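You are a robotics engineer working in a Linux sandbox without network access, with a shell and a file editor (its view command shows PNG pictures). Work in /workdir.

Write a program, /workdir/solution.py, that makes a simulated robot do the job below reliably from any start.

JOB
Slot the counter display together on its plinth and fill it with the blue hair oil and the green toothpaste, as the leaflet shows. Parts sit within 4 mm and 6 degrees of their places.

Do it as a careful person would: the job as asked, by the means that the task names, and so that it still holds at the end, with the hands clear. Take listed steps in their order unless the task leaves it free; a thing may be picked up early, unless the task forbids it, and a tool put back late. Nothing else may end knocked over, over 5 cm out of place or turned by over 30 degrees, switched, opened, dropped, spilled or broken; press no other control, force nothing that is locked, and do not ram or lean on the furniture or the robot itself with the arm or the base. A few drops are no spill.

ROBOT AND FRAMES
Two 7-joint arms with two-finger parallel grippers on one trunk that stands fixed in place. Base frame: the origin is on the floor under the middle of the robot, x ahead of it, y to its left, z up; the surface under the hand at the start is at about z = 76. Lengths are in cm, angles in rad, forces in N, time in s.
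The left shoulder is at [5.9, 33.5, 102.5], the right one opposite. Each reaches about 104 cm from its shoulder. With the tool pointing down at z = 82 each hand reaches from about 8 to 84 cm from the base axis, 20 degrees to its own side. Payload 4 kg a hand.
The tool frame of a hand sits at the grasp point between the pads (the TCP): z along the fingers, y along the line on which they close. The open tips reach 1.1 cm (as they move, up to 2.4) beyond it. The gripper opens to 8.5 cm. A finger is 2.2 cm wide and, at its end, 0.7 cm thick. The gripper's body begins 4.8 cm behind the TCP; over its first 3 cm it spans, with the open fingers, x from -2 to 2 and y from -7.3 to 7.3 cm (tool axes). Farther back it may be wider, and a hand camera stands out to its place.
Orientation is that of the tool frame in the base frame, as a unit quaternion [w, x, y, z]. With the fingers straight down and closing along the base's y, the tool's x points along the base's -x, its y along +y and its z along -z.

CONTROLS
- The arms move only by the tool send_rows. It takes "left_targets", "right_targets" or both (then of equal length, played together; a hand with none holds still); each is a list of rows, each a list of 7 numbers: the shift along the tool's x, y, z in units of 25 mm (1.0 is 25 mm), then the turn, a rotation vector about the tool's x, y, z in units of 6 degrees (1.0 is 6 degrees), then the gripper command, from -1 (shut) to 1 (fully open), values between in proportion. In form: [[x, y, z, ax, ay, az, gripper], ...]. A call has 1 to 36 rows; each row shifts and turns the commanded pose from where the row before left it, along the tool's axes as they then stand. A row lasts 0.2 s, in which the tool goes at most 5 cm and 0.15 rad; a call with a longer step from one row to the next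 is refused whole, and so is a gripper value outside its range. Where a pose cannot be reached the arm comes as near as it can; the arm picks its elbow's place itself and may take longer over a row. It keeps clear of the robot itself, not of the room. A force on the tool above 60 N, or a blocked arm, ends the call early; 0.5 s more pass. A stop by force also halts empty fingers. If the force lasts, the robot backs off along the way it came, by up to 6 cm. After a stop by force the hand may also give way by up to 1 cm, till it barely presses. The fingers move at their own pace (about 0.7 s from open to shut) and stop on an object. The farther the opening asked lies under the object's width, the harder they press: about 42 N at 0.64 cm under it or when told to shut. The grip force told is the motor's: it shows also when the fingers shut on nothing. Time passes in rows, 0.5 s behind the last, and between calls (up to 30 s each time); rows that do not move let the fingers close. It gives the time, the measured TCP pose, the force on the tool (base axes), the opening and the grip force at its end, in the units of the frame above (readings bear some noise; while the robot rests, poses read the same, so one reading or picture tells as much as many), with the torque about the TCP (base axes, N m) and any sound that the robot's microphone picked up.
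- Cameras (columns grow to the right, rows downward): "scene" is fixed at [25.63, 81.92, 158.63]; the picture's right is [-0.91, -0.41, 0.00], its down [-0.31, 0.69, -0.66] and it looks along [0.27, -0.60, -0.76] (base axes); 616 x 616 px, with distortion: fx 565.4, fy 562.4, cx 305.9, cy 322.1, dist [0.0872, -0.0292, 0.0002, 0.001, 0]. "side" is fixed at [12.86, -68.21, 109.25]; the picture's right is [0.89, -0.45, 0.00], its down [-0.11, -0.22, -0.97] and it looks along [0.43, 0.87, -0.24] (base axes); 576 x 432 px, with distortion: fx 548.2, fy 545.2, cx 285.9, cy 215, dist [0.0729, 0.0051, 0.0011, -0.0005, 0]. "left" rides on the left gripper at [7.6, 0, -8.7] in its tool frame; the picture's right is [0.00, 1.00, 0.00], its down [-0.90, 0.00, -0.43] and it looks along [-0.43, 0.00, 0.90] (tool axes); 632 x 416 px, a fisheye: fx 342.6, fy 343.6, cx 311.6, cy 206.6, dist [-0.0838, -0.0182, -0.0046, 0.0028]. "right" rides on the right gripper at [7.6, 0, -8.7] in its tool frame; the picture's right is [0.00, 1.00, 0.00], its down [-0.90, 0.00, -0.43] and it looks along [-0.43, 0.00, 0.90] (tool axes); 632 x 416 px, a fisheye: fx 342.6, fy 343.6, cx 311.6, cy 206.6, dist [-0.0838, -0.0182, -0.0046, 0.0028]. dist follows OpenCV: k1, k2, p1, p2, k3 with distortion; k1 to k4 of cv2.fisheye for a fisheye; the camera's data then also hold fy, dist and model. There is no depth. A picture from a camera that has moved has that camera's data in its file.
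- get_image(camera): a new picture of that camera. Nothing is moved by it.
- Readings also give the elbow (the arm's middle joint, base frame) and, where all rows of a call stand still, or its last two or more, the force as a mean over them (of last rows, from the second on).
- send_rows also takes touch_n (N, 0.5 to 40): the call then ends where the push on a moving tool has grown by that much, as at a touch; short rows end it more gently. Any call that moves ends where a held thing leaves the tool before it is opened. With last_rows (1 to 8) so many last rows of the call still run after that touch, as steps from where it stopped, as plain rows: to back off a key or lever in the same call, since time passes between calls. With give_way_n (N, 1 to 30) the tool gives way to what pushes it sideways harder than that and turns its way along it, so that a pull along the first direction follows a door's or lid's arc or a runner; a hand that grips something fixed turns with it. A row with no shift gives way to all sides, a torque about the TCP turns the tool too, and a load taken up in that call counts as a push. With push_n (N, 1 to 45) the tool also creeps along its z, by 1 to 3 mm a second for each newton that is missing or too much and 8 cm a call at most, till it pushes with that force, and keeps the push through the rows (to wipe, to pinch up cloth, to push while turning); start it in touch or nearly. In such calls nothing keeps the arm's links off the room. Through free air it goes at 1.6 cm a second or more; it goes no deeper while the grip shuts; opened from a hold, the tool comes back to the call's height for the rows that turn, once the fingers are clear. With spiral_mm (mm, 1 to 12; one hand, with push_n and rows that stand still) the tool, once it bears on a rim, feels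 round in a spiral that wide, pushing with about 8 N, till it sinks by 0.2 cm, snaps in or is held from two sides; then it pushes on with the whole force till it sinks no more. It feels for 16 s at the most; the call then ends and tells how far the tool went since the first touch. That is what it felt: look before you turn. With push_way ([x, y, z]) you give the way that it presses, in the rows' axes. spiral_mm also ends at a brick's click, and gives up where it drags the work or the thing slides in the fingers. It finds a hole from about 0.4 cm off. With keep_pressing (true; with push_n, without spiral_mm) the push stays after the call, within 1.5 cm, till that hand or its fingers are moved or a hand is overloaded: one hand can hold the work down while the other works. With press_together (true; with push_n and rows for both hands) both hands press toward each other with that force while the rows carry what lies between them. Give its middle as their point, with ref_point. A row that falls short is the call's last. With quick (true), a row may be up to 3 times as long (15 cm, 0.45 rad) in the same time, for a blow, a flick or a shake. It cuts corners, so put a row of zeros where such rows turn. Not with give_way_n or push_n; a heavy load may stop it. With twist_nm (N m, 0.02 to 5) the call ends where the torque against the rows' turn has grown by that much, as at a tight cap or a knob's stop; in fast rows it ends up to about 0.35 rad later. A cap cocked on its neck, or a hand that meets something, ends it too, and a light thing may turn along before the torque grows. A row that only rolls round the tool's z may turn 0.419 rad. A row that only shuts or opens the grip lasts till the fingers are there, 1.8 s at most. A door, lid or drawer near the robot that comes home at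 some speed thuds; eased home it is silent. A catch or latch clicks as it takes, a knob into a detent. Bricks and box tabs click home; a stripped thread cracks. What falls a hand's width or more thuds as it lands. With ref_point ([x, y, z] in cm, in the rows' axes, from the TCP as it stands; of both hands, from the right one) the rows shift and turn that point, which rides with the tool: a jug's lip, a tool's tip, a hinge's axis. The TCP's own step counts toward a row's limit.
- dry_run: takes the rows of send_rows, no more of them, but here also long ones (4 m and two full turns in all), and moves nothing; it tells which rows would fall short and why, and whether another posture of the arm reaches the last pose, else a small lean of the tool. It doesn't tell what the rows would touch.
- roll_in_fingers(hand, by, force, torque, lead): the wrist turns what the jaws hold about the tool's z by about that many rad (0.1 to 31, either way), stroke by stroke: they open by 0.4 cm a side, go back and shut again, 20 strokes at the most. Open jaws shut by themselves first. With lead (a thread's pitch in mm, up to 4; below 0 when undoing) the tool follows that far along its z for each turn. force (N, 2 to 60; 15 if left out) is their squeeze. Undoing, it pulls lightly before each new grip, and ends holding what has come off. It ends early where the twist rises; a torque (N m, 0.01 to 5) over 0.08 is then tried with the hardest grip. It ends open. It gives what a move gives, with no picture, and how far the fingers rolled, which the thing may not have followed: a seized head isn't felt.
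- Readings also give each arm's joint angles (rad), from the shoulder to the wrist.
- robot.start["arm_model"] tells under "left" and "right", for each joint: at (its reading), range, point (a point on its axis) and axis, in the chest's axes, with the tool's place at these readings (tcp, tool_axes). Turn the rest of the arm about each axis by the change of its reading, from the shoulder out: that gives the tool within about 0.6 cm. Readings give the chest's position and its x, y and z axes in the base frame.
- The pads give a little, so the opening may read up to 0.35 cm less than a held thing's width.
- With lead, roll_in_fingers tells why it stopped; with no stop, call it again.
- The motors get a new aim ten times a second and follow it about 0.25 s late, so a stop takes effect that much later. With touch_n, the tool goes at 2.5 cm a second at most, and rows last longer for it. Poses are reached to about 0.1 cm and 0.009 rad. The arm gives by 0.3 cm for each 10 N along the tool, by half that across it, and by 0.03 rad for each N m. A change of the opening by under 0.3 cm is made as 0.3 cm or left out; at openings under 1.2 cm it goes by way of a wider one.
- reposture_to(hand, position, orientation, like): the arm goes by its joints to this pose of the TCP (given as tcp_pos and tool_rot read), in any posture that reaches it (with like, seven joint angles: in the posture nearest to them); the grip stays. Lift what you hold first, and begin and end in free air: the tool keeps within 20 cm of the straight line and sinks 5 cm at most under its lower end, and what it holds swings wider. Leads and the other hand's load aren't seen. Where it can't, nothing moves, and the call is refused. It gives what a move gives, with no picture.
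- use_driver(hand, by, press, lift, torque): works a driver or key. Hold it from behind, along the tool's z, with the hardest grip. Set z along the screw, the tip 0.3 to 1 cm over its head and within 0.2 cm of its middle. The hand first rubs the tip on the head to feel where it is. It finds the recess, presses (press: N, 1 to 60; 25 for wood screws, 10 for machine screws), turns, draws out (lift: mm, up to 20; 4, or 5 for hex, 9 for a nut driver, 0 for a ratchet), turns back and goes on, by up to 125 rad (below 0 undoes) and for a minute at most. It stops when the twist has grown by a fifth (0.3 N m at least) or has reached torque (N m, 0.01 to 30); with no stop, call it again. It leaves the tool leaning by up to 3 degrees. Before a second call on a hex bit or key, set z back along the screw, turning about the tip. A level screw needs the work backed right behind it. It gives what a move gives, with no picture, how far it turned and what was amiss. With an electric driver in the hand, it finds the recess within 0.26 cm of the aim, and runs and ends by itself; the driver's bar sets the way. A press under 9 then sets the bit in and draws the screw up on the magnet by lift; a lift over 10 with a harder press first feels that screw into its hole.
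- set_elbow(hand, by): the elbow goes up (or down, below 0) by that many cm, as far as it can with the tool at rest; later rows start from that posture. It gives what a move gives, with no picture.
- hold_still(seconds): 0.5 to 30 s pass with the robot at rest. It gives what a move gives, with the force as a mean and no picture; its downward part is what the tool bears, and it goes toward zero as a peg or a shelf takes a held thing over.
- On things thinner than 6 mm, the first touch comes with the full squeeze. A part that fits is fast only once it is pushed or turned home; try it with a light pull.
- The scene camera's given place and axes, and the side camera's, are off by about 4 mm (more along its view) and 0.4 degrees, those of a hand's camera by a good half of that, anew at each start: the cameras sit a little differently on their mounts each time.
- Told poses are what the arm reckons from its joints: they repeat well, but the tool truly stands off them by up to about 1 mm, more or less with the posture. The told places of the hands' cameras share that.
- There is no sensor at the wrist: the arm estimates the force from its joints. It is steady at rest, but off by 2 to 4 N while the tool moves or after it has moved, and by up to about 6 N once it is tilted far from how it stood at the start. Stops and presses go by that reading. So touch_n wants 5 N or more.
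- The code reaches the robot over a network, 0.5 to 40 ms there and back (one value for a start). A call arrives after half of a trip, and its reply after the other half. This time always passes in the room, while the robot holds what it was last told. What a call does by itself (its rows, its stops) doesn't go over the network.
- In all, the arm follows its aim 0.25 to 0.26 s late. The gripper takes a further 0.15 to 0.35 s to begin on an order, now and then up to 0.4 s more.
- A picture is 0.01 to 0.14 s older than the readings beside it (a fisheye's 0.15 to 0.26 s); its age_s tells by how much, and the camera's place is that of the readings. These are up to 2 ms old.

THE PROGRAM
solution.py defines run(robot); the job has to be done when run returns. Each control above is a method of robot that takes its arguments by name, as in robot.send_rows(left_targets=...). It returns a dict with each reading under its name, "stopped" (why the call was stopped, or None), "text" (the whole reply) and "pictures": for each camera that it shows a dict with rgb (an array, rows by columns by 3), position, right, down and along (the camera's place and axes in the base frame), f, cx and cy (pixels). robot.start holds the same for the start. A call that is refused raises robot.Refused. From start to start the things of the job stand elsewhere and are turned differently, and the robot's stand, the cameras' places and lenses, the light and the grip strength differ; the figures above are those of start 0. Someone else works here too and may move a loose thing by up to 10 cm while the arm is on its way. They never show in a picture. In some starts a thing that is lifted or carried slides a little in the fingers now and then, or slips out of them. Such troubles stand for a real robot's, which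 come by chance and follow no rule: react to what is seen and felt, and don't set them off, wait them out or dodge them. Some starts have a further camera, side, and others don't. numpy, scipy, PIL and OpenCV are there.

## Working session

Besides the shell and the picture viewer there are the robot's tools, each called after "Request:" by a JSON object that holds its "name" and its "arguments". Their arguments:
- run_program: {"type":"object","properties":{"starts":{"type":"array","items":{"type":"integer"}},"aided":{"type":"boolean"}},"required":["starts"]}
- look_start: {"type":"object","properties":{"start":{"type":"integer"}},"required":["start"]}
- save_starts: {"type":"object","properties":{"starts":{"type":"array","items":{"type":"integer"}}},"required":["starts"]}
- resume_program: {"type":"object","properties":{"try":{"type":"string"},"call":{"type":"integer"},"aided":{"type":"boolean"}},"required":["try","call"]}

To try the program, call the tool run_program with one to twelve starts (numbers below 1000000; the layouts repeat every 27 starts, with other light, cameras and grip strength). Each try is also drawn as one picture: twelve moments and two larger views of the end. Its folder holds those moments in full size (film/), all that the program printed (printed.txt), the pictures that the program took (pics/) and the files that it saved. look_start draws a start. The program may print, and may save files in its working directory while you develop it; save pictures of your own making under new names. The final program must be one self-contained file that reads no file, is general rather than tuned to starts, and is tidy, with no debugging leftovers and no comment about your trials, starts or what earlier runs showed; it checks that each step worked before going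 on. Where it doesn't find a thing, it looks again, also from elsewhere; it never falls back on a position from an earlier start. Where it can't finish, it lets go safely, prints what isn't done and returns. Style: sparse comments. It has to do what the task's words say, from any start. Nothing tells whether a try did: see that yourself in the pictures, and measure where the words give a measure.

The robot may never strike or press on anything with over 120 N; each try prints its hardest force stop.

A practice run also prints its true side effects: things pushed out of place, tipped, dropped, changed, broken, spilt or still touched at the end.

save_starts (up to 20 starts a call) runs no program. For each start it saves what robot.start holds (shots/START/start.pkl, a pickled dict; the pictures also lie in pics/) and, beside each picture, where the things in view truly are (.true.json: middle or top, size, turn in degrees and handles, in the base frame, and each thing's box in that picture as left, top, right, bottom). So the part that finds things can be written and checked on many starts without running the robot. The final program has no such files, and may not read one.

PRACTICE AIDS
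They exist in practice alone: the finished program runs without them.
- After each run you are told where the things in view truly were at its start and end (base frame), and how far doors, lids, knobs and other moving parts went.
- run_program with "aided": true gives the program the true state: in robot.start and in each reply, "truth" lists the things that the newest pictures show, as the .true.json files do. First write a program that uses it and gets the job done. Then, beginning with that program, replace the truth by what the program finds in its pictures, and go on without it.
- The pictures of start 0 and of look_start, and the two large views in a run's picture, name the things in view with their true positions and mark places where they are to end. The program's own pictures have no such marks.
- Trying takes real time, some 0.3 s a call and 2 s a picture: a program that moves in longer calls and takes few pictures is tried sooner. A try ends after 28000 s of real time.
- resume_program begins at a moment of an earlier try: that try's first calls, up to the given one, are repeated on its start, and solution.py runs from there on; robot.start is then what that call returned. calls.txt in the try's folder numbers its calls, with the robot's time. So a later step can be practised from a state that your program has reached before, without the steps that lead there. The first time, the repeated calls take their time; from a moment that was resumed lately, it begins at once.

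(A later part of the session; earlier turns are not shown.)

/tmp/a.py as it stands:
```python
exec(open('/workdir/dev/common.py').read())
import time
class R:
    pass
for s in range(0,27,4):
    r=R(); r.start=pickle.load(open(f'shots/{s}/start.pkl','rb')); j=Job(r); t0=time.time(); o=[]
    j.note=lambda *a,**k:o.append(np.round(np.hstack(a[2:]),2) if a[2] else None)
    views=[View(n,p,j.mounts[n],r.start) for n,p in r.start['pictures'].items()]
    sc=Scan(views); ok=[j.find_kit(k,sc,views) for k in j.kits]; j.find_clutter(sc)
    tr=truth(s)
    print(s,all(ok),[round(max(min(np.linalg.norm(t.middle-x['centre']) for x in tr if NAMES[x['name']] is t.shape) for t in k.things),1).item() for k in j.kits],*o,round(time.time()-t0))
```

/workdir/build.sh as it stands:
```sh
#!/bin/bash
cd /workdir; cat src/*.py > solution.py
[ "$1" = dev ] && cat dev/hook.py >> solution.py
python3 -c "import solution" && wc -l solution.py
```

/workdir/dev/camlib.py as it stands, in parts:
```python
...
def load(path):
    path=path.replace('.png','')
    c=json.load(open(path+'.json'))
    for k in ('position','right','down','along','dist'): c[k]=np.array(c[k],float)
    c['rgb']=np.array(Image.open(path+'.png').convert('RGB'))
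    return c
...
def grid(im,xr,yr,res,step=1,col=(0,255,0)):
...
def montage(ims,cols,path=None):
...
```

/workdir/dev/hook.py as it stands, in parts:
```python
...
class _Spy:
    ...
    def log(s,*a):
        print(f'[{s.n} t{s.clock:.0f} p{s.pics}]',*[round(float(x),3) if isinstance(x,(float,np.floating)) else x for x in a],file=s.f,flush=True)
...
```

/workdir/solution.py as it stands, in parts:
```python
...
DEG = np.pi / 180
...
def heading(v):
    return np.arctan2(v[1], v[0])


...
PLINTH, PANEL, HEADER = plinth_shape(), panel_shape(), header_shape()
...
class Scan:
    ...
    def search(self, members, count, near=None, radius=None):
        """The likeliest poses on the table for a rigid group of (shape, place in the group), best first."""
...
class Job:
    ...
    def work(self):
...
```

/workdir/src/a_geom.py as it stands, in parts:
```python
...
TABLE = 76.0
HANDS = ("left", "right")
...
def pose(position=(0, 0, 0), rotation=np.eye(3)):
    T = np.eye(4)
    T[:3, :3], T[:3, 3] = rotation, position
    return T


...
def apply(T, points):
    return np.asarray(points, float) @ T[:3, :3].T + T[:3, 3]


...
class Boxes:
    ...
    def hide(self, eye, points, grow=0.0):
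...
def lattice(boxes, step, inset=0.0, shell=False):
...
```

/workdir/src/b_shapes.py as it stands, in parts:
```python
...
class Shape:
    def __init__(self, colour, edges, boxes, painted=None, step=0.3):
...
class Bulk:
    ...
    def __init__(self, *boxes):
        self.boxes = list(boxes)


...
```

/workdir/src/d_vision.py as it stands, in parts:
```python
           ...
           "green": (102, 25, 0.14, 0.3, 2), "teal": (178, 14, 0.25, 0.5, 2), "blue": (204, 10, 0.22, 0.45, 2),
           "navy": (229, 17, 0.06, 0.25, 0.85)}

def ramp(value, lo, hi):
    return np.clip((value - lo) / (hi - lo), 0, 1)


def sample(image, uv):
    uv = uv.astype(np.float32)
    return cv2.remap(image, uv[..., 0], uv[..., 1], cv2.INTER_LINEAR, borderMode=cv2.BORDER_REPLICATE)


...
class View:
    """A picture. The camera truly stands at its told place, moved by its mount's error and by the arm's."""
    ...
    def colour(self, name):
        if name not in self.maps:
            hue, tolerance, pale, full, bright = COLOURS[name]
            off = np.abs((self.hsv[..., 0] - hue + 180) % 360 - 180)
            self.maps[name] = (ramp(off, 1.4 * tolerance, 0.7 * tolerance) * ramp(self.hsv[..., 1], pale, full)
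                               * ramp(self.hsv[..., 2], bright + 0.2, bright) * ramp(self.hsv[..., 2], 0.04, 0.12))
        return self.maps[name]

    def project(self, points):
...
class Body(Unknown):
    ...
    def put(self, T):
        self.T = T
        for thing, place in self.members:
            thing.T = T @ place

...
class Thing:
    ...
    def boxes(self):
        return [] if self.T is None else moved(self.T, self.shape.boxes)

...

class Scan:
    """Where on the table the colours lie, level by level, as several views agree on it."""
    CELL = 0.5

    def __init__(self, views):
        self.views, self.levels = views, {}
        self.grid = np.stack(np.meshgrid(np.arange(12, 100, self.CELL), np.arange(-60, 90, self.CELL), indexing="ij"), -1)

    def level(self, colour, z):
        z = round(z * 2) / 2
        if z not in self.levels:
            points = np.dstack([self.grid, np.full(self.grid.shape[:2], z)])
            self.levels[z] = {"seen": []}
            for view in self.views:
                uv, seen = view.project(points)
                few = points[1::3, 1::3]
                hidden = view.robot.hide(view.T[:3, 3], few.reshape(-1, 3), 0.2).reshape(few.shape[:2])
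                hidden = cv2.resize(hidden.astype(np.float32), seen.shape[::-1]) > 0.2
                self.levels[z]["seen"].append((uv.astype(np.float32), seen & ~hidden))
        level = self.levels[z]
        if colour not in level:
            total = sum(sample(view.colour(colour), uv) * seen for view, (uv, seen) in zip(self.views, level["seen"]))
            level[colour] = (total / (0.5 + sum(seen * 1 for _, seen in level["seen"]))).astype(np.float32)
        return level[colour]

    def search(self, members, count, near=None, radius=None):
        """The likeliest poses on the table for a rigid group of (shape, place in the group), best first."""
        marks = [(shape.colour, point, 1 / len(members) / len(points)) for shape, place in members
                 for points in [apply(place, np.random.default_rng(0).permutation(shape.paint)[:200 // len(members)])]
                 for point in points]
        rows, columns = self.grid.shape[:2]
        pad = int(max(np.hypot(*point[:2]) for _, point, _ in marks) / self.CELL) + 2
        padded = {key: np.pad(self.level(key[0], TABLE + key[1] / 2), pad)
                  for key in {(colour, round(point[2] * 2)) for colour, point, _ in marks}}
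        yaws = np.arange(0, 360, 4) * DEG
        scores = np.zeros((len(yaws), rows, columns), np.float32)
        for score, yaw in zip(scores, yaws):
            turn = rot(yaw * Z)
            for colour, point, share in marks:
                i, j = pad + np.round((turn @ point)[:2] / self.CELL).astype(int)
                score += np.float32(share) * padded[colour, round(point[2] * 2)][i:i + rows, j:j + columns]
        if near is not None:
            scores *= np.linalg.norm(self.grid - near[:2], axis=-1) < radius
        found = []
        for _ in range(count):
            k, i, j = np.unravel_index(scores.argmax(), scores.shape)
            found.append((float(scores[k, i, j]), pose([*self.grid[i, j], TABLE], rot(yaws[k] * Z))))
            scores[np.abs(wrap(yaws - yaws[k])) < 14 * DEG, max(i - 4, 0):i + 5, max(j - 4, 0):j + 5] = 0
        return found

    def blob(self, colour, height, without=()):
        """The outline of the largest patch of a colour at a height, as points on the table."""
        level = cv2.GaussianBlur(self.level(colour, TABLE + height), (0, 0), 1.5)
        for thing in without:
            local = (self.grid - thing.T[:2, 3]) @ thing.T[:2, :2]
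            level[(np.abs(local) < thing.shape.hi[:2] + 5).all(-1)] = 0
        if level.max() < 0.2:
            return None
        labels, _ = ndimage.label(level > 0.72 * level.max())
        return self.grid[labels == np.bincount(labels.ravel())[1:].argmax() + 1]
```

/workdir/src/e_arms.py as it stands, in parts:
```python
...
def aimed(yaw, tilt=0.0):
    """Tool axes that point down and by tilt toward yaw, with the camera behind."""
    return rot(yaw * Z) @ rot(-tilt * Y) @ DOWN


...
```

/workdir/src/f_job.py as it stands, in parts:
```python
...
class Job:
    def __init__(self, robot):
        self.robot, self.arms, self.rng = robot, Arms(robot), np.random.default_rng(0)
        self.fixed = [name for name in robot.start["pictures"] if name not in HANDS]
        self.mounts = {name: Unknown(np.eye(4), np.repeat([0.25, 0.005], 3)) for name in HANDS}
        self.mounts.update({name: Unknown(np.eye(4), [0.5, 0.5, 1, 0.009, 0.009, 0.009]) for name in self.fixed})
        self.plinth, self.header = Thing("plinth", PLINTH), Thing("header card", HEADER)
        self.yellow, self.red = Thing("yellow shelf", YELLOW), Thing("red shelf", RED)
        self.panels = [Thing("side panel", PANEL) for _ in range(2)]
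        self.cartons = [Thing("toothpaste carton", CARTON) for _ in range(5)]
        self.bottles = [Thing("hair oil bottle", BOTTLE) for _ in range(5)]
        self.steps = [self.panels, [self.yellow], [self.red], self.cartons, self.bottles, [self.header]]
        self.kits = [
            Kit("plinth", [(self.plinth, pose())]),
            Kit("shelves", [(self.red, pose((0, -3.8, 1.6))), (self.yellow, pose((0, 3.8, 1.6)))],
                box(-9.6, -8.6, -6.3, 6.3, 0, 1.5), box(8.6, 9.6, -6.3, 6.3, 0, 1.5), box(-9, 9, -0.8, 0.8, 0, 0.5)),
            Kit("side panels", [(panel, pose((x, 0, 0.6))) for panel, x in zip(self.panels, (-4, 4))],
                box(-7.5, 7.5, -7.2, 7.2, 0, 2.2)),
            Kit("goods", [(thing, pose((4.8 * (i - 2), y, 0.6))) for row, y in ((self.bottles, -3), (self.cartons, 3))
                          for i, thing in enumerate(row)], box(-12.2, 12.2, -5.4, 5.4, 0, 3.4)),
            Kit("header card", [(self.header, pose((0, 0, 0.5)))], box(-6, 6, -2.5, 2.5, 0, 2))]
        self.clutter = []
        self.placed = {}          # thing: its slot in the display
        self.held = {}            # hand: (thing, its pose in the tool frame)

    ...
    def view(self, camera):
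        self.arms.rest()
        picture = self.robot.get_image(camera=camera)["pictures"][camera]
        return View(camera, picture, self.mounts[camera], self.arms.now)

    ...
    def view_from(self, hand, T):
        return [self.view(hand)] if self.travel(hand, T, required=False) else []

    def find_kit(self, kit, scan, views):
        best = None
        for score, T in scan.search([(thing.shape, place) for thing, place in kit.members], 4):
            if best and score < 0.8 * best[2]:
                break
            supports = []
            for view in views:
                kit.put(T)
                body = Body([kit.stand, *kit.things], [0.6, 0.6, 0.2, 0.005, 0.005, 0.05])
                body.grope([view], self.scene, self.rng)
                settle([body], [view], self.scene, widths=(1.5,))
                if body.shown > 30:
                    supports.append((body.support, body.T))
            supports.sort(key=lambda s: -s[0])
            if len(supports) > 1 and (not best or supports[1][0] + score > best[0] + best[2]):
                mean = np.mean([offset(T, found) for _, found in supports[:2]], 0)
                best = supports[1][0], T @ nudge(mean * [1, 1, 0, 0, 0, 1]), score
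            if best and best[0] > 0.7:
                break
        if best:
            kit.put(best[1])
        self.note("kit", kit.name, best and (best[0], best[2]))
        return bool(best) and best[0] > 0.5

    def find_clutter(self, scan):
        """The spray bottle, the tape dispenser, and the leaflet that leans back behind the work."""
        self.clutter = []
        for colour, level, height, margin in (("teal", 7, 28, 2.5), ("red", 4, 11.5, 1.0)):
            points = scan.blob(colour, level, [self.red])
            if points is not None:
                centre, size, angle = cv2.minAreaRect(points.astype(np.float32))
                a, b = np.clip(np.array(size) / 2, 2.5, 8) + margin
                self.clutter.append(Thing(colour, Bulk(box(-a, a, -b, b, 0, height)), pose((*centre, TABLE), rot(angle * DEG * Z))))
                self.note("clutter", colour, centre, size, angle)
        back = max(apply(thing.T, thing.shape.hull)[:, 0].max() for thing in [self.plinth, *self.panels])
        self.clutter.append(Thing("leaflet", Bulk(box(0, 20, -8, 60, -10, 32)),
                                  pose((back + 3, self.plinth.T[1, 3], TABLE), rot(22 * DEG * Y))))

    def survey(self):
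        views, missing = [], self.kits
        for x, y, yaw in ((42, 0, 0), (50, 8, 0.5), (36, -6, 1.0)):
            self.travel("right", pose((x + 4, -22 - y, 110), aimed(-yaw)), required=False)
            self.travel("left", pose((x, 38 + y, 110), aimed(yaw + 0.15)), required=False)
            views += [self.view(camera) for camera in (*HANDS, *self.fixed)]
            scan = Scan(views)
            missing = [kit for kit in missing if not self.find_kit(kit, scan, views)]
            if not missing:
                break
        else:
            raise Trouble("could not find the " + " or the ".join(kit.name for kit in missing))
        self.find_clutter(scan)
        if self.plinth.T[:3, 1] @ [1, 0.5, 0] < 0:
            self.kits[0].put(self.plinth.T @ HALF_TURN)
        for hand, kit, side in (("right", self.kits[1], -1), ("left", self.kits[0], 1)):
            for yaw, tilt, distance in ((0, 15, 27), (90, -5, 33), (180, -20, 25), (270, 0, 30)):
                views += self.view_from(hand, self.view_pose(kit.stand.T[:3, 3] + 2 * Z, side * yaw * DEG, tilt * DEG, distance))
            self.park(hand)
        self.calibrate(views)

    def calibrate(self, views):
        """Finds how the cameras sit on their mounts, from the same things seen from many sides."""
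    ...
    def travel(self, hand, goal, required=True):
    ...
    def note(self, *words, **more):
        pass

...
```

```bash
cd /workdir; python3 - <<'E'
s=open('src/d_vision.py').read()
s=s.replace('"navy": (229, 17, 0.06, 0.25, 0.85)','"navy": (228, 15, 0.12, 0.36, 0.85)')
s=s.replace('''            total = sum(sample(view.colour(colour), uv) * seen for view, (uv, seen) in zip(self.views, level["seen"]))
            level[colour] = (total / (0.5 + sum(seen * 1 for _, seen in level["seen"]))).astype(np.float32)
''','''            total = sum(np.log1p(6 * sample(view.colour(colour), uv)) * seen for view, (uv, seen) in zip(self.views, level["seen"]))
            level[colour] = (np.expm1(total / (0.7 + sum(seen * 1 for _, seen in level["seen"]))) / 6).astype(np.float32)
''')
open('src/d_vision.py','w').write(s)
E
cat > /tmp/b.py <<'E'
exec(open('/workdir/dev/common.py').read())
class R: pass
ims=[]
for s in (0,8,12,16,20,24):
    r=R(); r.start=pickle.load(open(f'shots/{s}/start.pkl','rb')); j=Job(r)
    views=[View(n,p,j.mounts[n],r.start) for n,p in r.start['pictures'].items()]
    sc=Scan(views)
    ims.append(cv2.resize((255*np.dstack([sc.level('red',80),sc.level('teal',83),sc.level('navy',81)*1.3])[::-1,::-1].clip(0,1)**.6).astype(np.uint8),None,fx=1.5,fy=1.5))
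montage(ims,3,'pics/a.png')
E
python3 /tmp/b.py;python3 /tmp/a.py
```

```text
0 False [0.6, 0.5, 0.9, 0.2, 23.2] [0.98 0.36] [0.99 0.48] [0.87 0.36] [0.85 0.48] [0.24 0.27] [ 59.85 -32.45  11.4    7.38  26.57] 8
4 False [0.4, 0.3, 0.7, 0.5, 18.7] [0.98 0.29] [0.95 0.59] [0.87 0.37] [0.81 0.42] [0.38 0.28] [70.15 17.8   4.7   1.79 63.43] [ 64.6  -28.76   8.86  20.65  84.29] 8
8 False [0.5, 0.5, 0.5, 0.6, 18.9] [0.89 0.52] [0.9  0.62] [0.96 0.45] [0.8  0.47] [0.25 0.33] [88.25 -3.75  5.5   1.5  90.  ] [ 67.25 -35.75   5.5    6.5   90.  ] 8
12 False [0.9, 0.1, 1.1, 0.2, 22.5] [0.73 0.27] [0.96 0.44] [0.92 0.46] [0.83 0.43] [0.26 0.36] [ 97.75 -12.25   5.5    3.5   90.  ] [ 60.71 -27.88   8.85   8.72  34.99] 7
16 False [1.1, 0.4, 0.6, 0.2, 20.1] [0.86 0.58] [0.97 0.55] [0.88 0.47] [0.75 0.45] [0.43 0.29] [ 63.5 -29.    8.   17.   90. ] 8
20 False [0.3, 0.2, 0.2, 0.3, 17.6] [0.96 0.45] [0.95 0.69] [0.94 0.53] [0.81 0.48] [0.32 0.28] [ 67.75 -37.75   6.93  16.77  63.43] 8
24 False [0.1, 0.2, 0.3, 0.4, 28.1] [0.89 0.42] [0.91 0.63] [0.88 0.39] [0.82 0.43] None [ 69.6  -33.2    8.5   11.18  26.57] 10
```

View /workdir/pics/a.png

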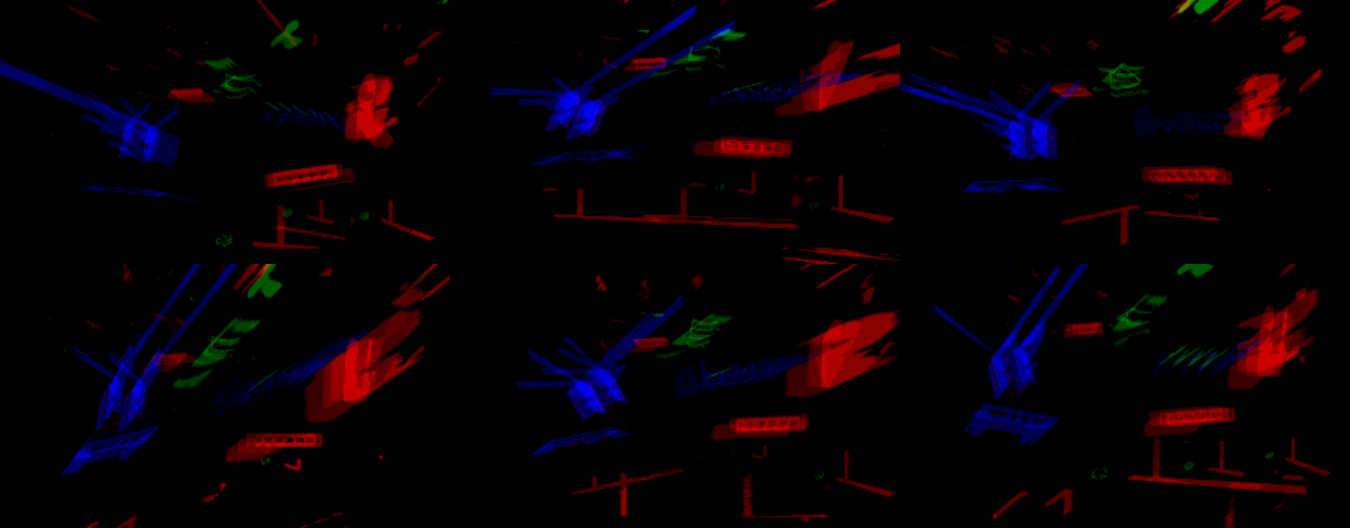

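```bash
cd /workdir; cat > dev/ed.py <<'E'
def rep(f,a,b,n=1):
    p='/workdir/src/'+[x for x in __import__('os').listdir('/workdir/src') if x.startswith(f)][0]
    s=open(p).read(); assert s.count(a)==n,(s.count(a),a[:80]); open(p,'w').write(s.replace(a,b))
def between(f,a,b,new):
    p='/workdir/src/'+[x for x in __import__('os').listdir('/workdir/src') if x.startswith(f)][0]
    s=open(p).read(); assert s.count(a)==1,(s.count(a),a); i=s.index(a); j=s.index(b,i+1) if b else len(s); open(p,'w').write(s[:i]+new+s[j:])
E
python3 - <<'E'
exec(open('/workdir/dev/ed.py').read())
rep('d','''    def __init__(self, views):
        self.views, self.levels = views, {}
''','''    def __init__(self, views):
        self.views, self.levels, self.known = views, {}, []
''')
between('d','''            total = sum(np.log1p''','''    def search''','''            votes = np.array([sample(cv2.dilate(view.colour(colour), np.ones((3, 3))), uv) * seen
                              for view, (uv, seen) in zip(self.views, level["seen"])])
            mean = np.expm1(np.log1p(4 * votes).sum(0) / (0.7 + sum(seen * 1 for _, seen in level["seen"]))) / 4
            level[colour] = (mean * ramp(votes.sum(0), 0.6, 1.6)).astype(np.float32)
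        free = np.ones(self.grid.shape[:2], np.float32)
        for thing in self.known:
            points = apply(thing.T, thing.shape.hull)
            points = points[np.abs(points[:, 2] - z) < 3, 1::-1]
            if thing.shape.colour == colour and len(points):
                outline = cv2.convexHull(np.round((points - self.grid[0, 0, ::-1]) / self.CELL).astype(np.int32))
                cv2.fillConvexPoly(free, outline, 0)
                cv2.polylines(free, [outline], True, 0, 4)
        return level[colour] * free

''')
rep('d','''    def blob(self, colour, height, without=()):''','''    def blob(self, colour, heights):''')
between('d','''        level = cv2.GaussianBlur(self.level(colour, TABLE + height)''','''        labels, _ =''','''        level = cv2.GaussianBlur(np.mean([self.level(colour, TABLE + h) for h in heights], 0), (0, 0), 2)
        if level.max() < 0.1:
            return None
''')
rep('d','''np.bincount(labels.ravel())[1:].argmax() + 1]''','''labels.flat[level.argmax()]]''')
rep('d','''"""The outline of the largest patch of a colour at a height, as points on the table."""''','''"""The strongest patch of a colour at these heights, as points on the table."""''')
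rep('f','''(("teal", 7, 28, 2.5), ("red", 4, 11.5, 1.0)):
            points = scan.blob(colour, level, [self.red])''','''(("teal", (3, 6, 8, 21, 23), 28, 2.5), ("red", (2, 4, 6), 11.5, 1.5)):
            points = scan.blob(colour, levels)''')
rep('f','for colour, level, height, margin','for colour, levels, height, margin')
rep('f','''        if best:
            kit.put(best[1])
        self.note("kit", kit.name, best and (best[0], best[2]))
        return bool(best) and best[0] > 0.5
''','''        self.note("kit", kit.name, best and (best[0], best[2]))
        if best and best[0] > 0.55:
            kit.put(best[1])
            scan.known += kit.things
            return True
        for thing in (kit.stand, *kit.things):
            thing.T = None
        return False
''')
rep('f','''            scan = Scan(views)
''','''            scan = self.scan(views)
''')
rep('f','''    def find_kit(''','''    def scan(self, views):
        scan = Scan(views)
        scan.known = [thing for thing in self.parts if thing.T is not None]
        return scan

    def find_kit(''')
rep('f','''        self.calibrate(views)
''','''        self.calibrate(views)
        self.find_clutter(self.scan(views))
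''')
rep('f','''        views, missing = [], self.kits
        for x, y, yaw in ((42, 0, 0), (50, 8, 0.5), (36, -6, 1.0)):
            self.travel("right", pose((x + 4, -22 - y, 110), aimed(-yaw)), required=False)
            self.travel("left", pose((x, 38 + y, 110), aimed(yaw + 0.15)), required=False)
            views += [self.view(camera) for camera in (*HANDS, *self.fixed)]
''','''        start, missing = self.robot.start, self.kits
        views = [View(name, picture, self.mounts[name], start) for name, picture in start["pictures"].items()]
        for x, y, yaw, tilt in ((33, 0, 0, 0.2), (50, 8, 0.5, 0), (42, -8, 1.2, 0)):
            views += self.view_from("right", pose((x + 8, -16 - y, 110), aimed(-yaw, tilt)))
            views += self.view_from("left", pose((x, 38 + y, 110), aimed(yaw + 0.1, tilt)))
''')
E
./build.sh dev; python3 /tmp/a.py
```

```text
1258 solution.pyTraceback (most recent call last):
  File "/tmp/a.py", line 11, in <module>
    print(s,all(ok),[round(max(min(np.linalg.norm(t.middle-x['centre']) for x in tr if NAMES[x['name']] is t.shape) for t in k.things),1).item() for k in j.kits],*o,round(time.time()-t0))
                           ~~~^^^^^^^^^^^^^^^^^^^^^^^^^^^^^^^^^^^^^^^^^^^^^^^^^^^^^^^^^^^^^^^^^^^^^^^^^^^^^^^^^^^^^^^^^^^^^^^^^^^^^^^^
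  File "/tmp/a.py", line 11, in <genexpr>
    print(s,all(ok),[round(max(min(np.linalg.norm(t.middle-x['centre']) for x in tr if NAMES[x['name']] is t.shape) for t in k.things),1).item() for k in j.kits],*o,round(time.time()-t0))
                               ~~~^^^^^^^^^^^^^^^^^^^^^^^^^^^^^^^^^^^^^^^^^^^^^^^^^^^^^^^^^^^^^^^^^^^^^^^^^^^^^^^^^
  File "/tmp/a.py", line 11, in <genexpr>
    print(s,all(ok),[round(max(min(np.linalg.norm(t.middle-x['centre']) for x in tr if NAMES[x['name']] is t.shape) for t in k.things),1).item() for k in j.kits],*o,round(time.time()-t0))
                                                  ^^^^^^^^
  File "/workdir/src/d_vision.py", line 248, in middle
    return apply(self.T, self.shape.middle)
  File "/workdir/src/a_geom.py", line 40, in apply
    return np.asarray(points, float) @ T[:3, :3].T + T[:3, 3]
                                       ~^^^^^^^^
TypeError: 'NoneType' object is not subscriptable
```

Request:
{"name": "run_program", "arguments": {"starts": [0], "aided": true}}

```text
start 0: the program ran to its end; ended at 36 s after 24 calls; force stops 0; side effects: none; picture: runs/006_start0/film.png
truly, at the start (base frame, cm): display plinth middle [48.3, 18.1, 77.1], turned 161.0 degrees; blue side panel middle [54.1, 48.0, 84.8], turned -102.0 degrees; blue side panel middle [52.4, 40.2, 84.8], turned -102.0 degrees; red shelf middle [41.9, -12.6, 77.8], turned -82.0 degrees; yellow shelf middle [49.4, -11.5, 77.8], turned -82.0 degrees; header card middle [36.5, 47.8, 80.2], turned -96.0 degrees; blue hair oil bottle middle [62.2, -2.2, 81.8], turned -101.0 degrees; green toothpaste carton middle [68.1, -3.4, 82.1], turned -101.0 degrees; blue hair oil bottle middle [61.3, -6.9, 81.8], turned -101.0 degrees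; green toothpaste carton middle [67.2, -8.1, 82.1], turned -101.0 degrees; blue hair oil bottle middle [60.4, -11.6, 81.8], turned -101.0 degrees; green toothpaste carton middle [66.3, -12.8, 82.1], turned -101.0 degrees; blue hair oil bottle middle [59.4, -16.3, 81.8], turned -101.0 degrees; green toothpaste carton middle [65.3, -17.5, 82.1], turned -101.0 degrees; blue hair oil bottle middle [58.5, -21.0, 81.8], turned -101.0 degrees; green toothpaste carton middle [64.4, -22.2, 82.1], turned -101.0 degrees
truly, at the end (base frame, cm): display plinth middle [48.3, 18.1, 77.1], turned 161.0 degrees; blue side panel middle [54.1, 48.0, 84.8], turned -102.0 degrees; blue side panel middle [52.4, 40.2, 84.8], turned -102.0 degrees; red shelf middle [41.9, -12.6, 77.8], turned -82.0 degrees; yellow shelf middle [49.4, -11.5, 77.8], turned -82.0 degrees; header card middle [36.5, 47.8, 80.2], turned -96.0 degrees; blue hair oil bottle middle [62.2, -2.2, 81.8], turned -101.0 degrees; green toothpaste carton middle [68.1, -3.4, 82.1], turned -101.0 degrees; blue hair oil bottle middle [61.3, -6.9, 81.8], turned -101.0 degrees; green toothpaste carton middle [67.2, -8.1, 82.1], turned -101.0 degrees; blue hair oil bottle middle [60.4, -11.6, 81.8], turned -101.0 degrees; green toothpaste carton middle [66.3, -12.8, 82.1], turned -101.0 degrees; blue hair oil bottle middle [59.4, -16.3, 81.8], turned -101.0 degrees; green toothpaste carton middle [65.3, -17.5, 82.1], turned -101.0 degrees; blue hair oil bottle middle [58.5, -21.0, 81.8], turned -101.0 degrees; green toothpaste carton middle [64.4, -22.2, 82.1], turned -101.0 degrees
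Not done: could not find the header card
```

```bash
cd /workdir
cat > dev/replay.py <<'E'
exec(open('/workdir/dev/common.py').read())
import os
class Done(Exception): pass
def loadcalls(run):
    run=glob.glob(f'/workdir/runs/{int(run):03d}_*')[0]
    calls=pickle.load(open(run+'/calls.pkl','rb'))
    fs=sorted(glob.glob(run+'/pics/*.png'),key=lambda f:int(os.path.basename(f).split('_')[0]))
    by={}
    for f in fs: by.setdefault(os.path.basename(f)[:-4].split('_')[1],[]).append(f)
    for name,k,d in calls:
        for cam,p in (d or {}).get('pictures',{}).items():
            p['file']=by[cam].pop(0); p['rgb']=np.array(Image.open(p['file']).convert('RGB'))
    return calls
class Replay:
    class Refused(Exception): pass
    def __init__(s,run,on_note=None):
        s.calls=loadcalls(run); s.start=s.calls[0][2]; s.i=1; s.on_note=on_note or (lambda *a:None)
    def __getattr__(s,name):
        def call(**k):
            while s.i<len(s.calls) and s.calls[s.i][0]=='dry_run' and name!='dry_run': s.i+=1
            if s.i>=len(s.calls): raise Done('end')
            n,kk,d=s.calls[s.i]
            if n!=name:
                if name=='dry_run': return {'text':'ok'}
                raise Done(f'diverged at {s.i}: {name} vs {n}')
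            s.i+=1
            if d is None: raise s.Refused()
            return d
        return call
def replay(run,on_note=None,quiet=False):
    r=Replay(run); job=Job(r)
    def note(*a,thing=None,views=None):
        if not quiet: print(r.i-1,*a)
        if on_note: on_note(job,r.i-1,a,thing,views)
    job.note=note
    try: job.work()
    except (Done,Trouble) as e: print('->',repr(e))
    return job
def allviews(run,job,lo=0,hi=1e9):
    out={}
    for i,(n,k,d) in enumerate(loadcalls(run)):
        if d and 'left_tcp_pos' in d: now=d
        if lo<=i<=hi:
            for cam,p in (d or {}).get('pictures',{}).items(): out[i if i else cam]=View(cam,p,job.mounts[cam],now)
    return out
E
cat > /tmp/a.py <<'E'
exec(open('/workdir/dev/replay.py').read())
job=replay(6); V=list(allviews(6,job).values())[:6]
sc=job.scan(V)
for s,T in sc.search([(HEADER,pose((0,0,.5)))],4): print(s,T[:2,3],heading(T[:3,0])/DEG)
montage([cv2.resize((255*np.dstack([sc.level('navy',z) for z in(78,81,83)])[::-1,::-1].clip(0,1)**.6).astype(np.uint8),None,fx=2,fy=2),V[5].data['rgb'],(V[5].colour('navy')*255).astype(np.uint8)],3,'pics/a.png')
E
python3 /tmp/a.py
```

```text
8 kit plinth (np.float64(0.9687094788327623), 0.5177944302558899)
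8 kit shelves (np.float64(0.9876869314223329), 0.6835036277770996)
8 kit side panels (np.float64(0.9090634031564313), 0.45828884840011597)
8 kit goods (np.float64(0.8510483184243798), 0.6255306005477905)
8 kit header card (np.float64(0.36156925211127605), 0.24671578407287598)
16 kit header card (np.float64(0.347956507836327), 0.204956516623497)
24 kit header card (np.float64(0.4754706910584579), 0.18865197896957397)
-> Trouble('could not find the header card')
0.2609436810016632 [63.  51.5] -112.00000000000001
0.2471981793642044 [63.  51.5] 68.0
0.24671578407287598 [62. 49.] 68.0
0.23643982410430908 [61.5 48.5] -112.00000000000001
```

View /workdir/pics/a.png

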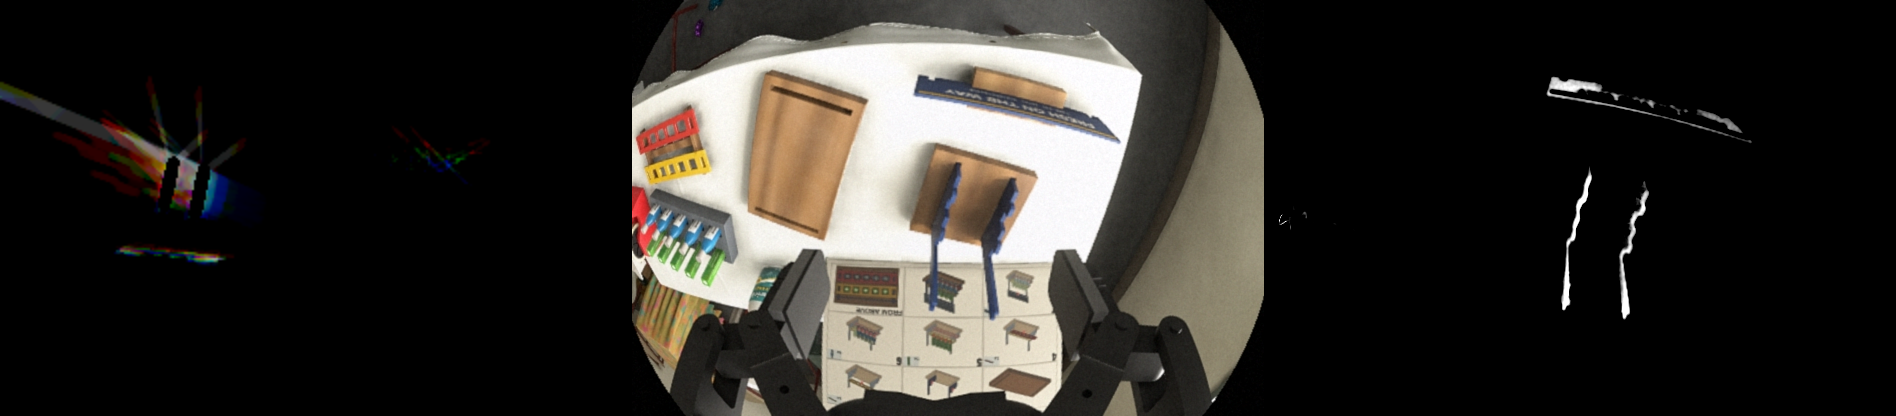

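```bash
cd /workdir; python3 - <<'E'
exec(open('/workdir/dev/ed.py').read())
between('d','''class Scan:''','''    def search''','''class Scan:
    """Where on the table the colours lie, level by level, as several views agree on it. Known things are left out."""
    CELL = 0.5

    def __init__(self, views, known):
        self.views, self.known = views, [thing for thing in known if thing.T is not None]
        self.sights, self.paints, self.levels = {}, {}, {}
        self.grid = np.stack(np.meshgrid(np.arange(12, 100, self.CELL), np.arange(-60, 90, self.CELL), indexing="ij"), -1)

    def sight(self, view, z):
        points = np.dstack([self.grid, np.full(self.grid.shape[:2], z)])
        uv, seen = view.project(points)
        few = points[1::3, 1::3]
        hidden = view.robot.hide(view.T[:3, 3], few.reshape(-1, 3), 0.2).reshape(few.shape[:2])
        return uv.astype(np.float32), seen & (cv2.resize(hidden.astype(np.float32), seen.shape[::-1]) < 0.2)

    def paint(self, view, colour):
        free = np.ones(view.size[::-1], np.float32)
        for part in (b for thing in self.known if thing.shape.colour == colour for b in thing.boxes()):
            uv, seen = view.project(lattice([part], 2.0))
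            if seen.any():
                outline = cv2.convexHull(np.round(uv[seen]).astype(np.int32))
                cv2.fillConvexPoly(free, outline, 0)
                cv2.polylines(free, [outline], True, 0, 9)
        filled = cv2.erode(cv2.dilate(view.colour(colour) * free, np.ones((7, 7))), np.ones((5, 5)))
        return np.dstack([filled * free, free])

    def level(self, colour, z):
        z = round(z * 2) / 2
        if z not in self.sights:
            self.sights[z] = [self.sight(view, z) for view in self.views]
        if colour not in self.paints:
            self.paints[colour] = [self.paint(view, colour) for view in self.views]
        if (colour, z) not in self.levels:
            looks = np.array([sample(paint, uv) * seen[..., None] for paint, (uv, seen) in zip(self.paints[colour], self.sights[z])])
            votes, voters = looks[..., 0], looks[..., 1]
            mean = np.expm1(np.log1p(4 * votes).sum(0) / (0.7 + voters.sum(0))) / 4
            self.levels[colour, z] = (mean * ramp(votes.sum(0), 0.5, 1.5)).astype(np.float32)
        return self.levels[colour, z]

''')
between('f','''    def scan(self''','''    def find_kit(''','')
rep('f','''            scan.known += kit.things
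''','')
rep('f','''            scan = self.scan(views)
''','')
rep('f','find_kit(kit, scan, views)','find_kit(kit, views)')
rep('f','find_kit(self, kit, scan, views)','find_kit(self, kit, views)')
rep('f','in scan.search([(thing.shape, place) for thing, place in kit.members], 4)','in Scan(views, self.parts).search([(thing.shape, place) for thing, place in kit.members], 4)')
rep('f','self.find_clutter(scan)','self.find_clutter(views)')
rep('f','self.find_clutter(self.scan(views))','self.find_clutter(views)')
rep('f','def find_clutter(self, scan)','def find_clutter(self, views)')
rep('f','''        self.clutter = []
        for colour''','''        self.clutter, scan = [], Scan(views, self.parts)
        for colour''')
E
./build.sh dev; python3 -c "
exec(open('/workdir/dev/replay.py').read())
job=replay(6)"
```

```text
1256 solution.py
8 kit plinth (np.float64(0.9687094788327623), 0.5200446844100952)
8 kit shelves (np.float64(0.9876869314223329), 0.6907809972763062)
8 kit side panels (np.float64(0.9090634031564313), 0.4713720679283142)
8 kit goods (np.float64(0.8510483184243798), 0.6274779438972473)
8 kit header card (np.float64(0.9233799200292685), 0.16520874202251434)
8 clutter teal (74.5, 11.25) (3.5, 3.0) 90.0
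8 clutter red (62.75, -33.5) (8.0, 16.5) 90.0
10 travel right [ 40.837 -12.403  94.644] fell short
-> Done('diverged at 11: send_rows vs hold_still')
```

Request:
{"name": "run_program", "arguments": {"starts": [0], "aided": true}}

```text
start 0: the program ran to its end; ended at 460 s after 321 calls; force stops 0; side effects: cd paste4 is still touched; picture: runs/007_start0/film.png
truly, at the start (base frame, cm): display plinth middle [48.3, 18.1, 77.1], turned 161.0 degrees; blue side panel middle [54.1, 48.0, 84.8], turned -102.0 degrees; blue side panel middle [52.4, 40.2, 84.8], turned -102.0 degrees; red shelf middle [41.9, -12.6, 77.8], turned -82.0 degrees; yellow shelf middle [49.4, -11.5, 77.8], turned -82.0 degrees; header card middle [36.5, 47.8, 80.2], turned -96.0 degrees; blue hair oil bottle middle [62.2, -2.2, 81.8], turned -101.0 degrees; green toothpaste carton middle [68.1, -3.4, 82.1], turned -101.0 degrees; blue hair oil bottle middle [61.3, -6.9, 81.8], turned -101.0 degrees; green toothpaste carton middle [67.2, -8.1, 82.1], turned -101.0 degrees; blue hair oil bottle middle [60.4, -11.6, 81.8], turned -101.0 degrees; green toothpaste carton middle [66.3, -12.8, 82.1], turned -101.0 degrees; blue hair oil bottle middle [59.4, -16.3, 81.8], turned -101.0 degrees; green toothpaste carton middle [65.3, -17.5, 82.1], turned -101.0 degrees; blue hair oil bottle middle [58.5, -21.0, 81.8], turned -101.0 degrees; green toothpaste carton middle [64.4, -22.2, 82.1], turned -101.0 degrees
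truly, at the end (base frame, cm): display plinth middle [48.3, 18.1, 77.1], turned 161.0 degrees; blue side panel middle [58.5, 14.7, 84.8], turned -19.0 degrees; blue side panel middle [38.1, 21.5, 84.8], turned -19.0 degrees; red shelf middle [47.2, 14.9, 81.4], turned -18.0 degrees; yellow shelf middle [48.8, 19.7, 83.4], turned -19.0 degrees; header card middle [36.5, 47.8, 80.2], turned -96.0 degrees; blue hair oil bottle middle [62.2, -2.2, 81.8], turned -101.0 degrees; green toothpaste carton middle [55.9, 17.3, 83.7], turned -19.0 degrees; blue hair oil bottle middle [61.3, -6.9, 81.8], turned -101.0 degrees; green toothpaste carton middle [52.3, 18.5, 83.7], turned 161.0 degrees; blue hair oil bottle middle [60.4, -11.6, 81.8], turned -101.0 degrees; green toothpaste carton middle [48.7, 19.7, 83.7], turned -19.0 degrees; blue hair oil bottle middle [59.4, -16.3, 81.8], turned -101.0 degrees; green toothpaste carton middle [45.1, 20.9, 83.7], turned -19.0 degrees; blue hair oil bottle middle [58.5, -21.0, 81.8], turned -101.0 degrees; green toothpaste carton middle [43.4, 23.2, 89.4], turned -35.0 degrees
Not done: the display is not where it was
```

```bash
cd /workdir; cut -c1-330 $(ls -d runs/*/ | tail -1)/log.txt | head -70
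```

```text
[8 t7 p2] kit plinth (np.float64(0.9687094788327623), 0.5200686454772949) 
[8 t7 p2] kit shelves (np.float64(0.9876869314223329), 0.6907815337181091) 
[8 t7 p2] kit side panels (np.float64(0.9083605532844297), 0.470998615026474) 
[8 t7 p2] kit goods (np.float64(0.8510483184243798), 0.627468466758728) 
[8 t7 p2] kit header card (np.float64(0.9237105942447253), 0.1653512418270111) 
[8 t7 p2] clutter teal (74.5, 11.25) (3.5, 3.0) 90.0 
[8 t7 p2] clutter red (62.75, -33.5) (8.0, 16.5) 90.0 
[45 t76 p10] calibrated 39 [np.float64(0.94), np.float64(0.91), np.float64(0.9), np.float64(0.82), np.float64(0.96)] 
[45 t76 p10]   mount left [ 0.241  0.315 -0.215 -0.187 -0.103  0.155]
[45 t76 p10]   mount right [ 0.064 -0.113 -0.009 -0.065 -0.086 -0.195]
[45 t76 p10]   mount scene [-0.076  0.5   -0.86   0.123 -0.299  0.047]
[45 t76 p10]   mount side [ 0.204 -0.123  0.163 -0.062 -0.151  0.093]
[45 t76 p10]    plinth | true [48.3, 18.1, 77.1] yaw 161.0 tilt 0 est-true [-0.06  0.05 -0.04] 0.3
[45 t76 p10]    side panel | true [54.1, 48.0, 84.8] yaw -102.0 tilt 0 est-true [-0.12  0.22  0.  ] 0.2
[45 t76 p10]    red shelf | true [41.9, -12.6, 77.8] yaw -82.0 tilt 0 est-true [ 0.01 -0.04  0.07] 0.2
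[45 t76 p10]    header card | true [36.5, 47.8, 80.2] yaw -96.0 tilt 0 est-true [-0.13  0.17  0.08] 0.4
[45 t76 p10]    toothpaste carton | true [68.1, -3.4, 82.1] yaw -101.0 tilt 0 est-true [0.02 0.01 0.04] -0.1
[45 t76 p10]    hair oil bottle | true [58.5, -21.0, 81.8] yaw -101.0 tilt 0 est-true [ 0.03 -0.08  0.09] -0.1
[45 t76 p10] clutter teal (74.75000762939453, 11.750004768371582) (4.242640495300293, 3.535533905029297) 45.0 
[45 t76 p10] clutter red (62.5, -34.0) (9.0, 16.0) 90.0 
[47 t76 p10] plan side panel left -1 2.1 (array([ 0.419, -0.   ,  0.   ]), np.float64(1.5707963267948966)) 333.0 110.857 
[52 t98 p11] refit side panels 3 [ 0.024  0.095  0.073  0.     0.001 -0.002] 0.987 189.361 
[52 t98 p11] refit side panel 1 [ 0.005 -0.001  0.012 -0.001 -0.001 -0.001] 0.984 145.962 
[56 t103 p11] before grip | true [52.4, 40.2, 84.8] yaw -102.0 tilt 0 est-true [0.02 0.14 0.09] -0.0
[58 t105 p11] gripped 0.61 40.3 | true [52.4, 40.3, 84.9] yaw -102.0 tilt 0 est-true [ 0.02  0.04 -0.01] -0.0
[67 t126 p13] inspect [-0.065  0.009  0.053 -0.002 -0.    -0.001] 0.908 242.125 load [-0.035  0.043 -0.059 -0.001 -0.008  0.004] 0.776 177.188 [] | true [38.1, 21.7, 88.9] yaw -19.0 tilt 0 est-true [-0.14 -0.06  0.05] 0.3
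[71 t128 p15] inspect [-0.006  0.013  0.013 -0.002 -0.     0.001] 0.896 231.467 load [-0.035  0.018  0.054  0.002 -0.001 -0.   ] 0.721 172.351 [] | true [38.1, 21.7, 87.1] yaw -19.0 tilt 1 est-true [-0.14  0.05  0.04] 0.3
[72 t129 p15] entry [-0.014  0.     1.869  0.002 -0.     0.002] [1.6 2.4 0.1] | true [38.1, 21.7, 86.7] yaw -19.0 tilt 0 est-true [-0.15  0.    0.04] 0.4
[73 t132 p15] down None 0.01 [0.3 1.4 5.1] | true [38.1, 21.6, 84.9] yaw -19.0 tilt 0 est-true [-0.19 -0.02 -0.03] 0.3
[76 t133 p17] inspect [ 0.005  0.01   0.048 -0.     0.001  0.001] 0.852 226.405 load [-0.01  -0.003 -0.008  0.001 -0.001  0.   ] 0.752 128.63 [] | true [38.1, 21.6, 84.9] yaw -19.0 tilt 0 est-true [-0.18 -0.   -0.01] 0.3
[76 t133 p17] seated? 0.042 0.65 
[78 t137 p17] released | true [38.0, 21.6, 84.9] yaw -19.0 tilt 0 est-true [-0.08 -0.   -0.01] 0.3
[82 t144 p17] plan side panel left 1 1.76 (array([ 0.419, -0.   ,  0.   ]), np.float64(1.5707963267948966)) 322.75 103.002 
[87 t158 p18] refit side panels 2 [ 0.03  -0.021  0.024 -0.    -0.002 -0.005] 0.967 145.706 
[87 t158 p18] refit side panel 1 [-0.002 -0.013  0.009 -0.001 -0.     0.   ] 0.969 145.751 
[91 t163 p18] before grip | true [54.1, 48.1, 84.8] yaw -102.0 tilt 0 est-true [-0.04  0.05  0.11] -0.2
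[93 t165 p18] gripped 0.61 40.8 | true [54.1, 48.1, 84.9] yaw -102.0 tilt 0 est-true [-0.04  0.05  0.01] -0.2
[101 t178 p21] inspect [-0.018 -0.174  0.016  0.     0.001 -0.002] 0.886 490.808 load [-0.043  0.053 -0.033  0.004 -0.013  0.003] 0.92 181.484 [] | true [58.4, 14.8, 89.0] yaw -19.0 tilt 0 est-true [-0.11  0.    0.02] 0.2
[106 t181 p24] inspect [-0.028  0.065  0.02  -0.001 -0.     0.002] 0.866 470.1 load [ 0.042 -0.001 -0.037 -0.     0.011 -0.001] 0.848 179.511 [] | true [58.5, 14.6, 87.2] yaw -19.0 tilt 1 est-true [-0.13 -0.01  0.05] 0.2
[109 t184 p24] entry [-0.005  0.033  1.898  0.005  0.002 -0.004] [ 0.5  2.7 -0.1] | true [58.5, 14.7, 86.8] yaw -19.0 tilt 0 est-true [-0.11  0.01  0.04] 0.2
[110 t187 p24] down None -0.03 [-1.1  1.7  2.4] | true [58.5, 14.7, 84.9] yaw -19.0 tilt 0 est-true [-0.1  -0.03  0.01] 0.3
[114 t188 p27] inspect [ 0.011  0.01   0.008 -0.001  0.     0.002] 0.823 453.903 load [ 0.016 -0.029  0.019  0.001  0.004  0.001] 0.821 130.08 [] | true [58.6, 14.7, 84.9] yaw -19.0 tilt 0 est-true [-0.17 -0.03 -0.02] 0.2
[114 t188 p27] seated? 0.105 0.34 
[116 t192 p27] released | true [58.6, 14.6, 84.9] yaw -19.0 tilt 0 est-true [-0.17  0.07 -0.02] 0.2
[118 t192 p27] plan yellow shelf left 0 0.93 (array([ 0., -0.,  0.]), np.float64(3.141592653589793)) 144.158 179.511 
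[122 t197 p28] refit shelves 3 [-0.1   -0.103  0.115 -0.001  0.001 -0.001] 0.806 596.528 
[122 t197 p28] refit yellow shelf 1 [-0.013  0.01  -0.024  0.001  0.001 -0.001] 0.799 310.476 
[127 t203 p28] before grip | true [49.4, -11.5, 77.8] yaw -82.0 tilt 0 est-true [-0.08  0.04  0.15] 0.1
[129 t205 p28] gripped 4.41 36.3 | true [49.3, -11.5, 77.9] yaw -82.0 tilt 0 est-true [0.02 0.04 0.05] 0.1
[134 t212 p29] inspect [ 0.06  -0.045 -0.172 -0.001  0.002 -0.001] 0.911 112.594 load [-0.021  0.06   0.044 -0.001  0.001 -0.002] 0.683 196.729 [(array([ 0.019,  0.035, -0.   , -0.   ,  0.002,  0.003]), np.float64(0.84)), (array([-0.029,  0.025,  0.006, -0.   , -0.004, -0.001]), np.float64(0.62))] | true [48.2, 18.0, 87.3] yaw -
[137 t214 p30] inspect [ 0.063 -0.039  0.048 -0.     0.001 -0.001] 0.944 107.428 load [ 0.034  0.038 -0.039  0.002  0.    -0.001] 0.659 195.725 [(array([ 0.   , -0.005,  0.   ,  0.   , -0.001,  0.   ]), np.float64(0.81)), (array([-0.016,  0.012,  0.001, -0.   , -0.002, -0.   ]), np.float64(0.75))] | true [48.8, 19.7, 85.3] yaw -
[140 t217 p30] entry [-0.031 -0.01   1.64   0.003  0.005 -0.003] [0.6 0.6 0.3] | true [48.8, 19.7, 85.1] yaw -19.0 tilt 0 est-true [-0.05 -0.08  0.08] 0.3
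[141 t220 p30] down None 0.01 [1.5 0.4 1.7] | true [48.8, 19.7, 83.5] yaw -19.0 tilt 0 est-true [ 0.01 -0.12  0.05] 0.3
[143 t221 p31] inspect [-0.007  0.013  0.013  0.     0.     0.   ] 0.944 90.973 load [-0.031 -0.021  0.028  0.003 -0.     0.001] 0.652 196.72 [(array([-0.002,  0.005, -0.   ,  0.   , -0.002, -0.   ]), np.float64(0.83)), (array([ 0.001,  0.004,  0.   , -0.   ,  0.   , -0.   ]), np.float64(0.6))] | true [48.8, 19.7, 83.4] yaw -19.
[143 t221 p31] seated? 0.063 0.334 
[145 t224 p31] released | true [48.9, 19.8, 83.4] yaw -18.0 tilt 0 est-true [-0.11 -0.1   0.14] -0.7
[147 t224 p31] plan red shelf left 0 0.09 (array([ 0., -0.,  0.]), np.float64(3.141592653589793)) 151.625 187.885 
[151 t230 p32] refit shelves 2 [-0.015  0.022 -0.036 -0.     0.001 -0.002] 0.81 339.413 
[151 t230 p32] refit red shelf 1 [-0.001 -0.002 -0.004 -0.009  0.001  0.   ] 0.816 342.236 
[155 t235 p32] before grip | true [41.9, -12.6, 77.8] yaw -82.0 tilt 0 est-true [-0.09  0.07  0.14] 0.1
[157 t237 p32] gripped 1.18 31.0 | true [41.8, -12.6, 77.8] yaw -82.0 tilt 0 est-true [0.01 0.07 0.14] 0.1
[162 t243 p33] inspect [-0.037  0.042 -0.004 -0.004 -0.001  0.006] 0.896 238.995 load [ 0.045  0.068 -0.009 -0.004  0.    -0.006] 0.713 172.26 [(array([ 0.01 , -0.002,  0.   ,  0.   ,  0.002, -0.001]), np.float64(0.71)), (array([ 0.,  0.,  0.,  0., -0., -0.]), 0.0)] | true [46.8, 13.8, 85.2] yaw -18.0 tilt 0 est-true [-0.   -0.0
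[165 t246 p34] inspect [-0.002  0.011 -0.001 -0.003 -0.    -0.001] 0.834 212.0 load [ 0.    -0.021 -0.003 -0.    -0.002  0.   ] 0.747 162.254 [(array([ 0.,  0.,  0., -0.,  0., -0.]), 0.0), (array([-0.   ,  0.009,  0.   , -0.   , -0.   ,  0.   ]), np.float64(0.65))] | true [47.2, 14.9, 83.4] yaw -18.0 tilt 1 est-true [-0.06 -0.04
[166 t247 p34] entry [-0.001  0.006  1.596  0.003  0.     0.004] [1.4 0.9 0. ] | true [47.2, 15.0, 83.0] yaw -18.0 tilt 1 est-true [-0.05 -0.08  0.15] -0.1
[167 t250 p34] down None 0.032 [-0.2  2.1  4.3] | true [47.2, 14.9, 81.5] yaw -18.0 tilt 1 est-true [-0.02 -0.    0.08] -0.2
[169 t251 p35] inspect [ 0.058 -0.025  0.007 -0.002 -0.     0.   ] 0.822 180.0 load [ 0.01   0.005  0.008 -0.004 -0.003 -0.   ] 0.76 161.238 [(array([0., 0., 0., 0., 0., 0.]), 0.0), (array([ 0.,  0.,  0., -0., -0., -0.]), 0.0)] | true [47.2, 14.9, 81.5] yaw -18.0 tilt 1 est-true [-0.02 -0.02  0.07] -0.2
[169 t251 p35] seated? 0.021 0.433 
[171 t254 p35] released | true [47.2, 14.9, 81.4] yaw -18.0 tilt 0 est-true [-0.02 -0.02  0.17] -0.2
[173 t254 p35] plan toothpaste carton left 2 1.64 (array([ 0.279, -0.   ,  0.   ]), np.float64(1.5707963267948966)) 22.181 98.896 
[177 t262 p36] refit goods 11 [-0.118 -0.139  0.041 -0.002 -0.     0.001] 0.826 582.714 
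```

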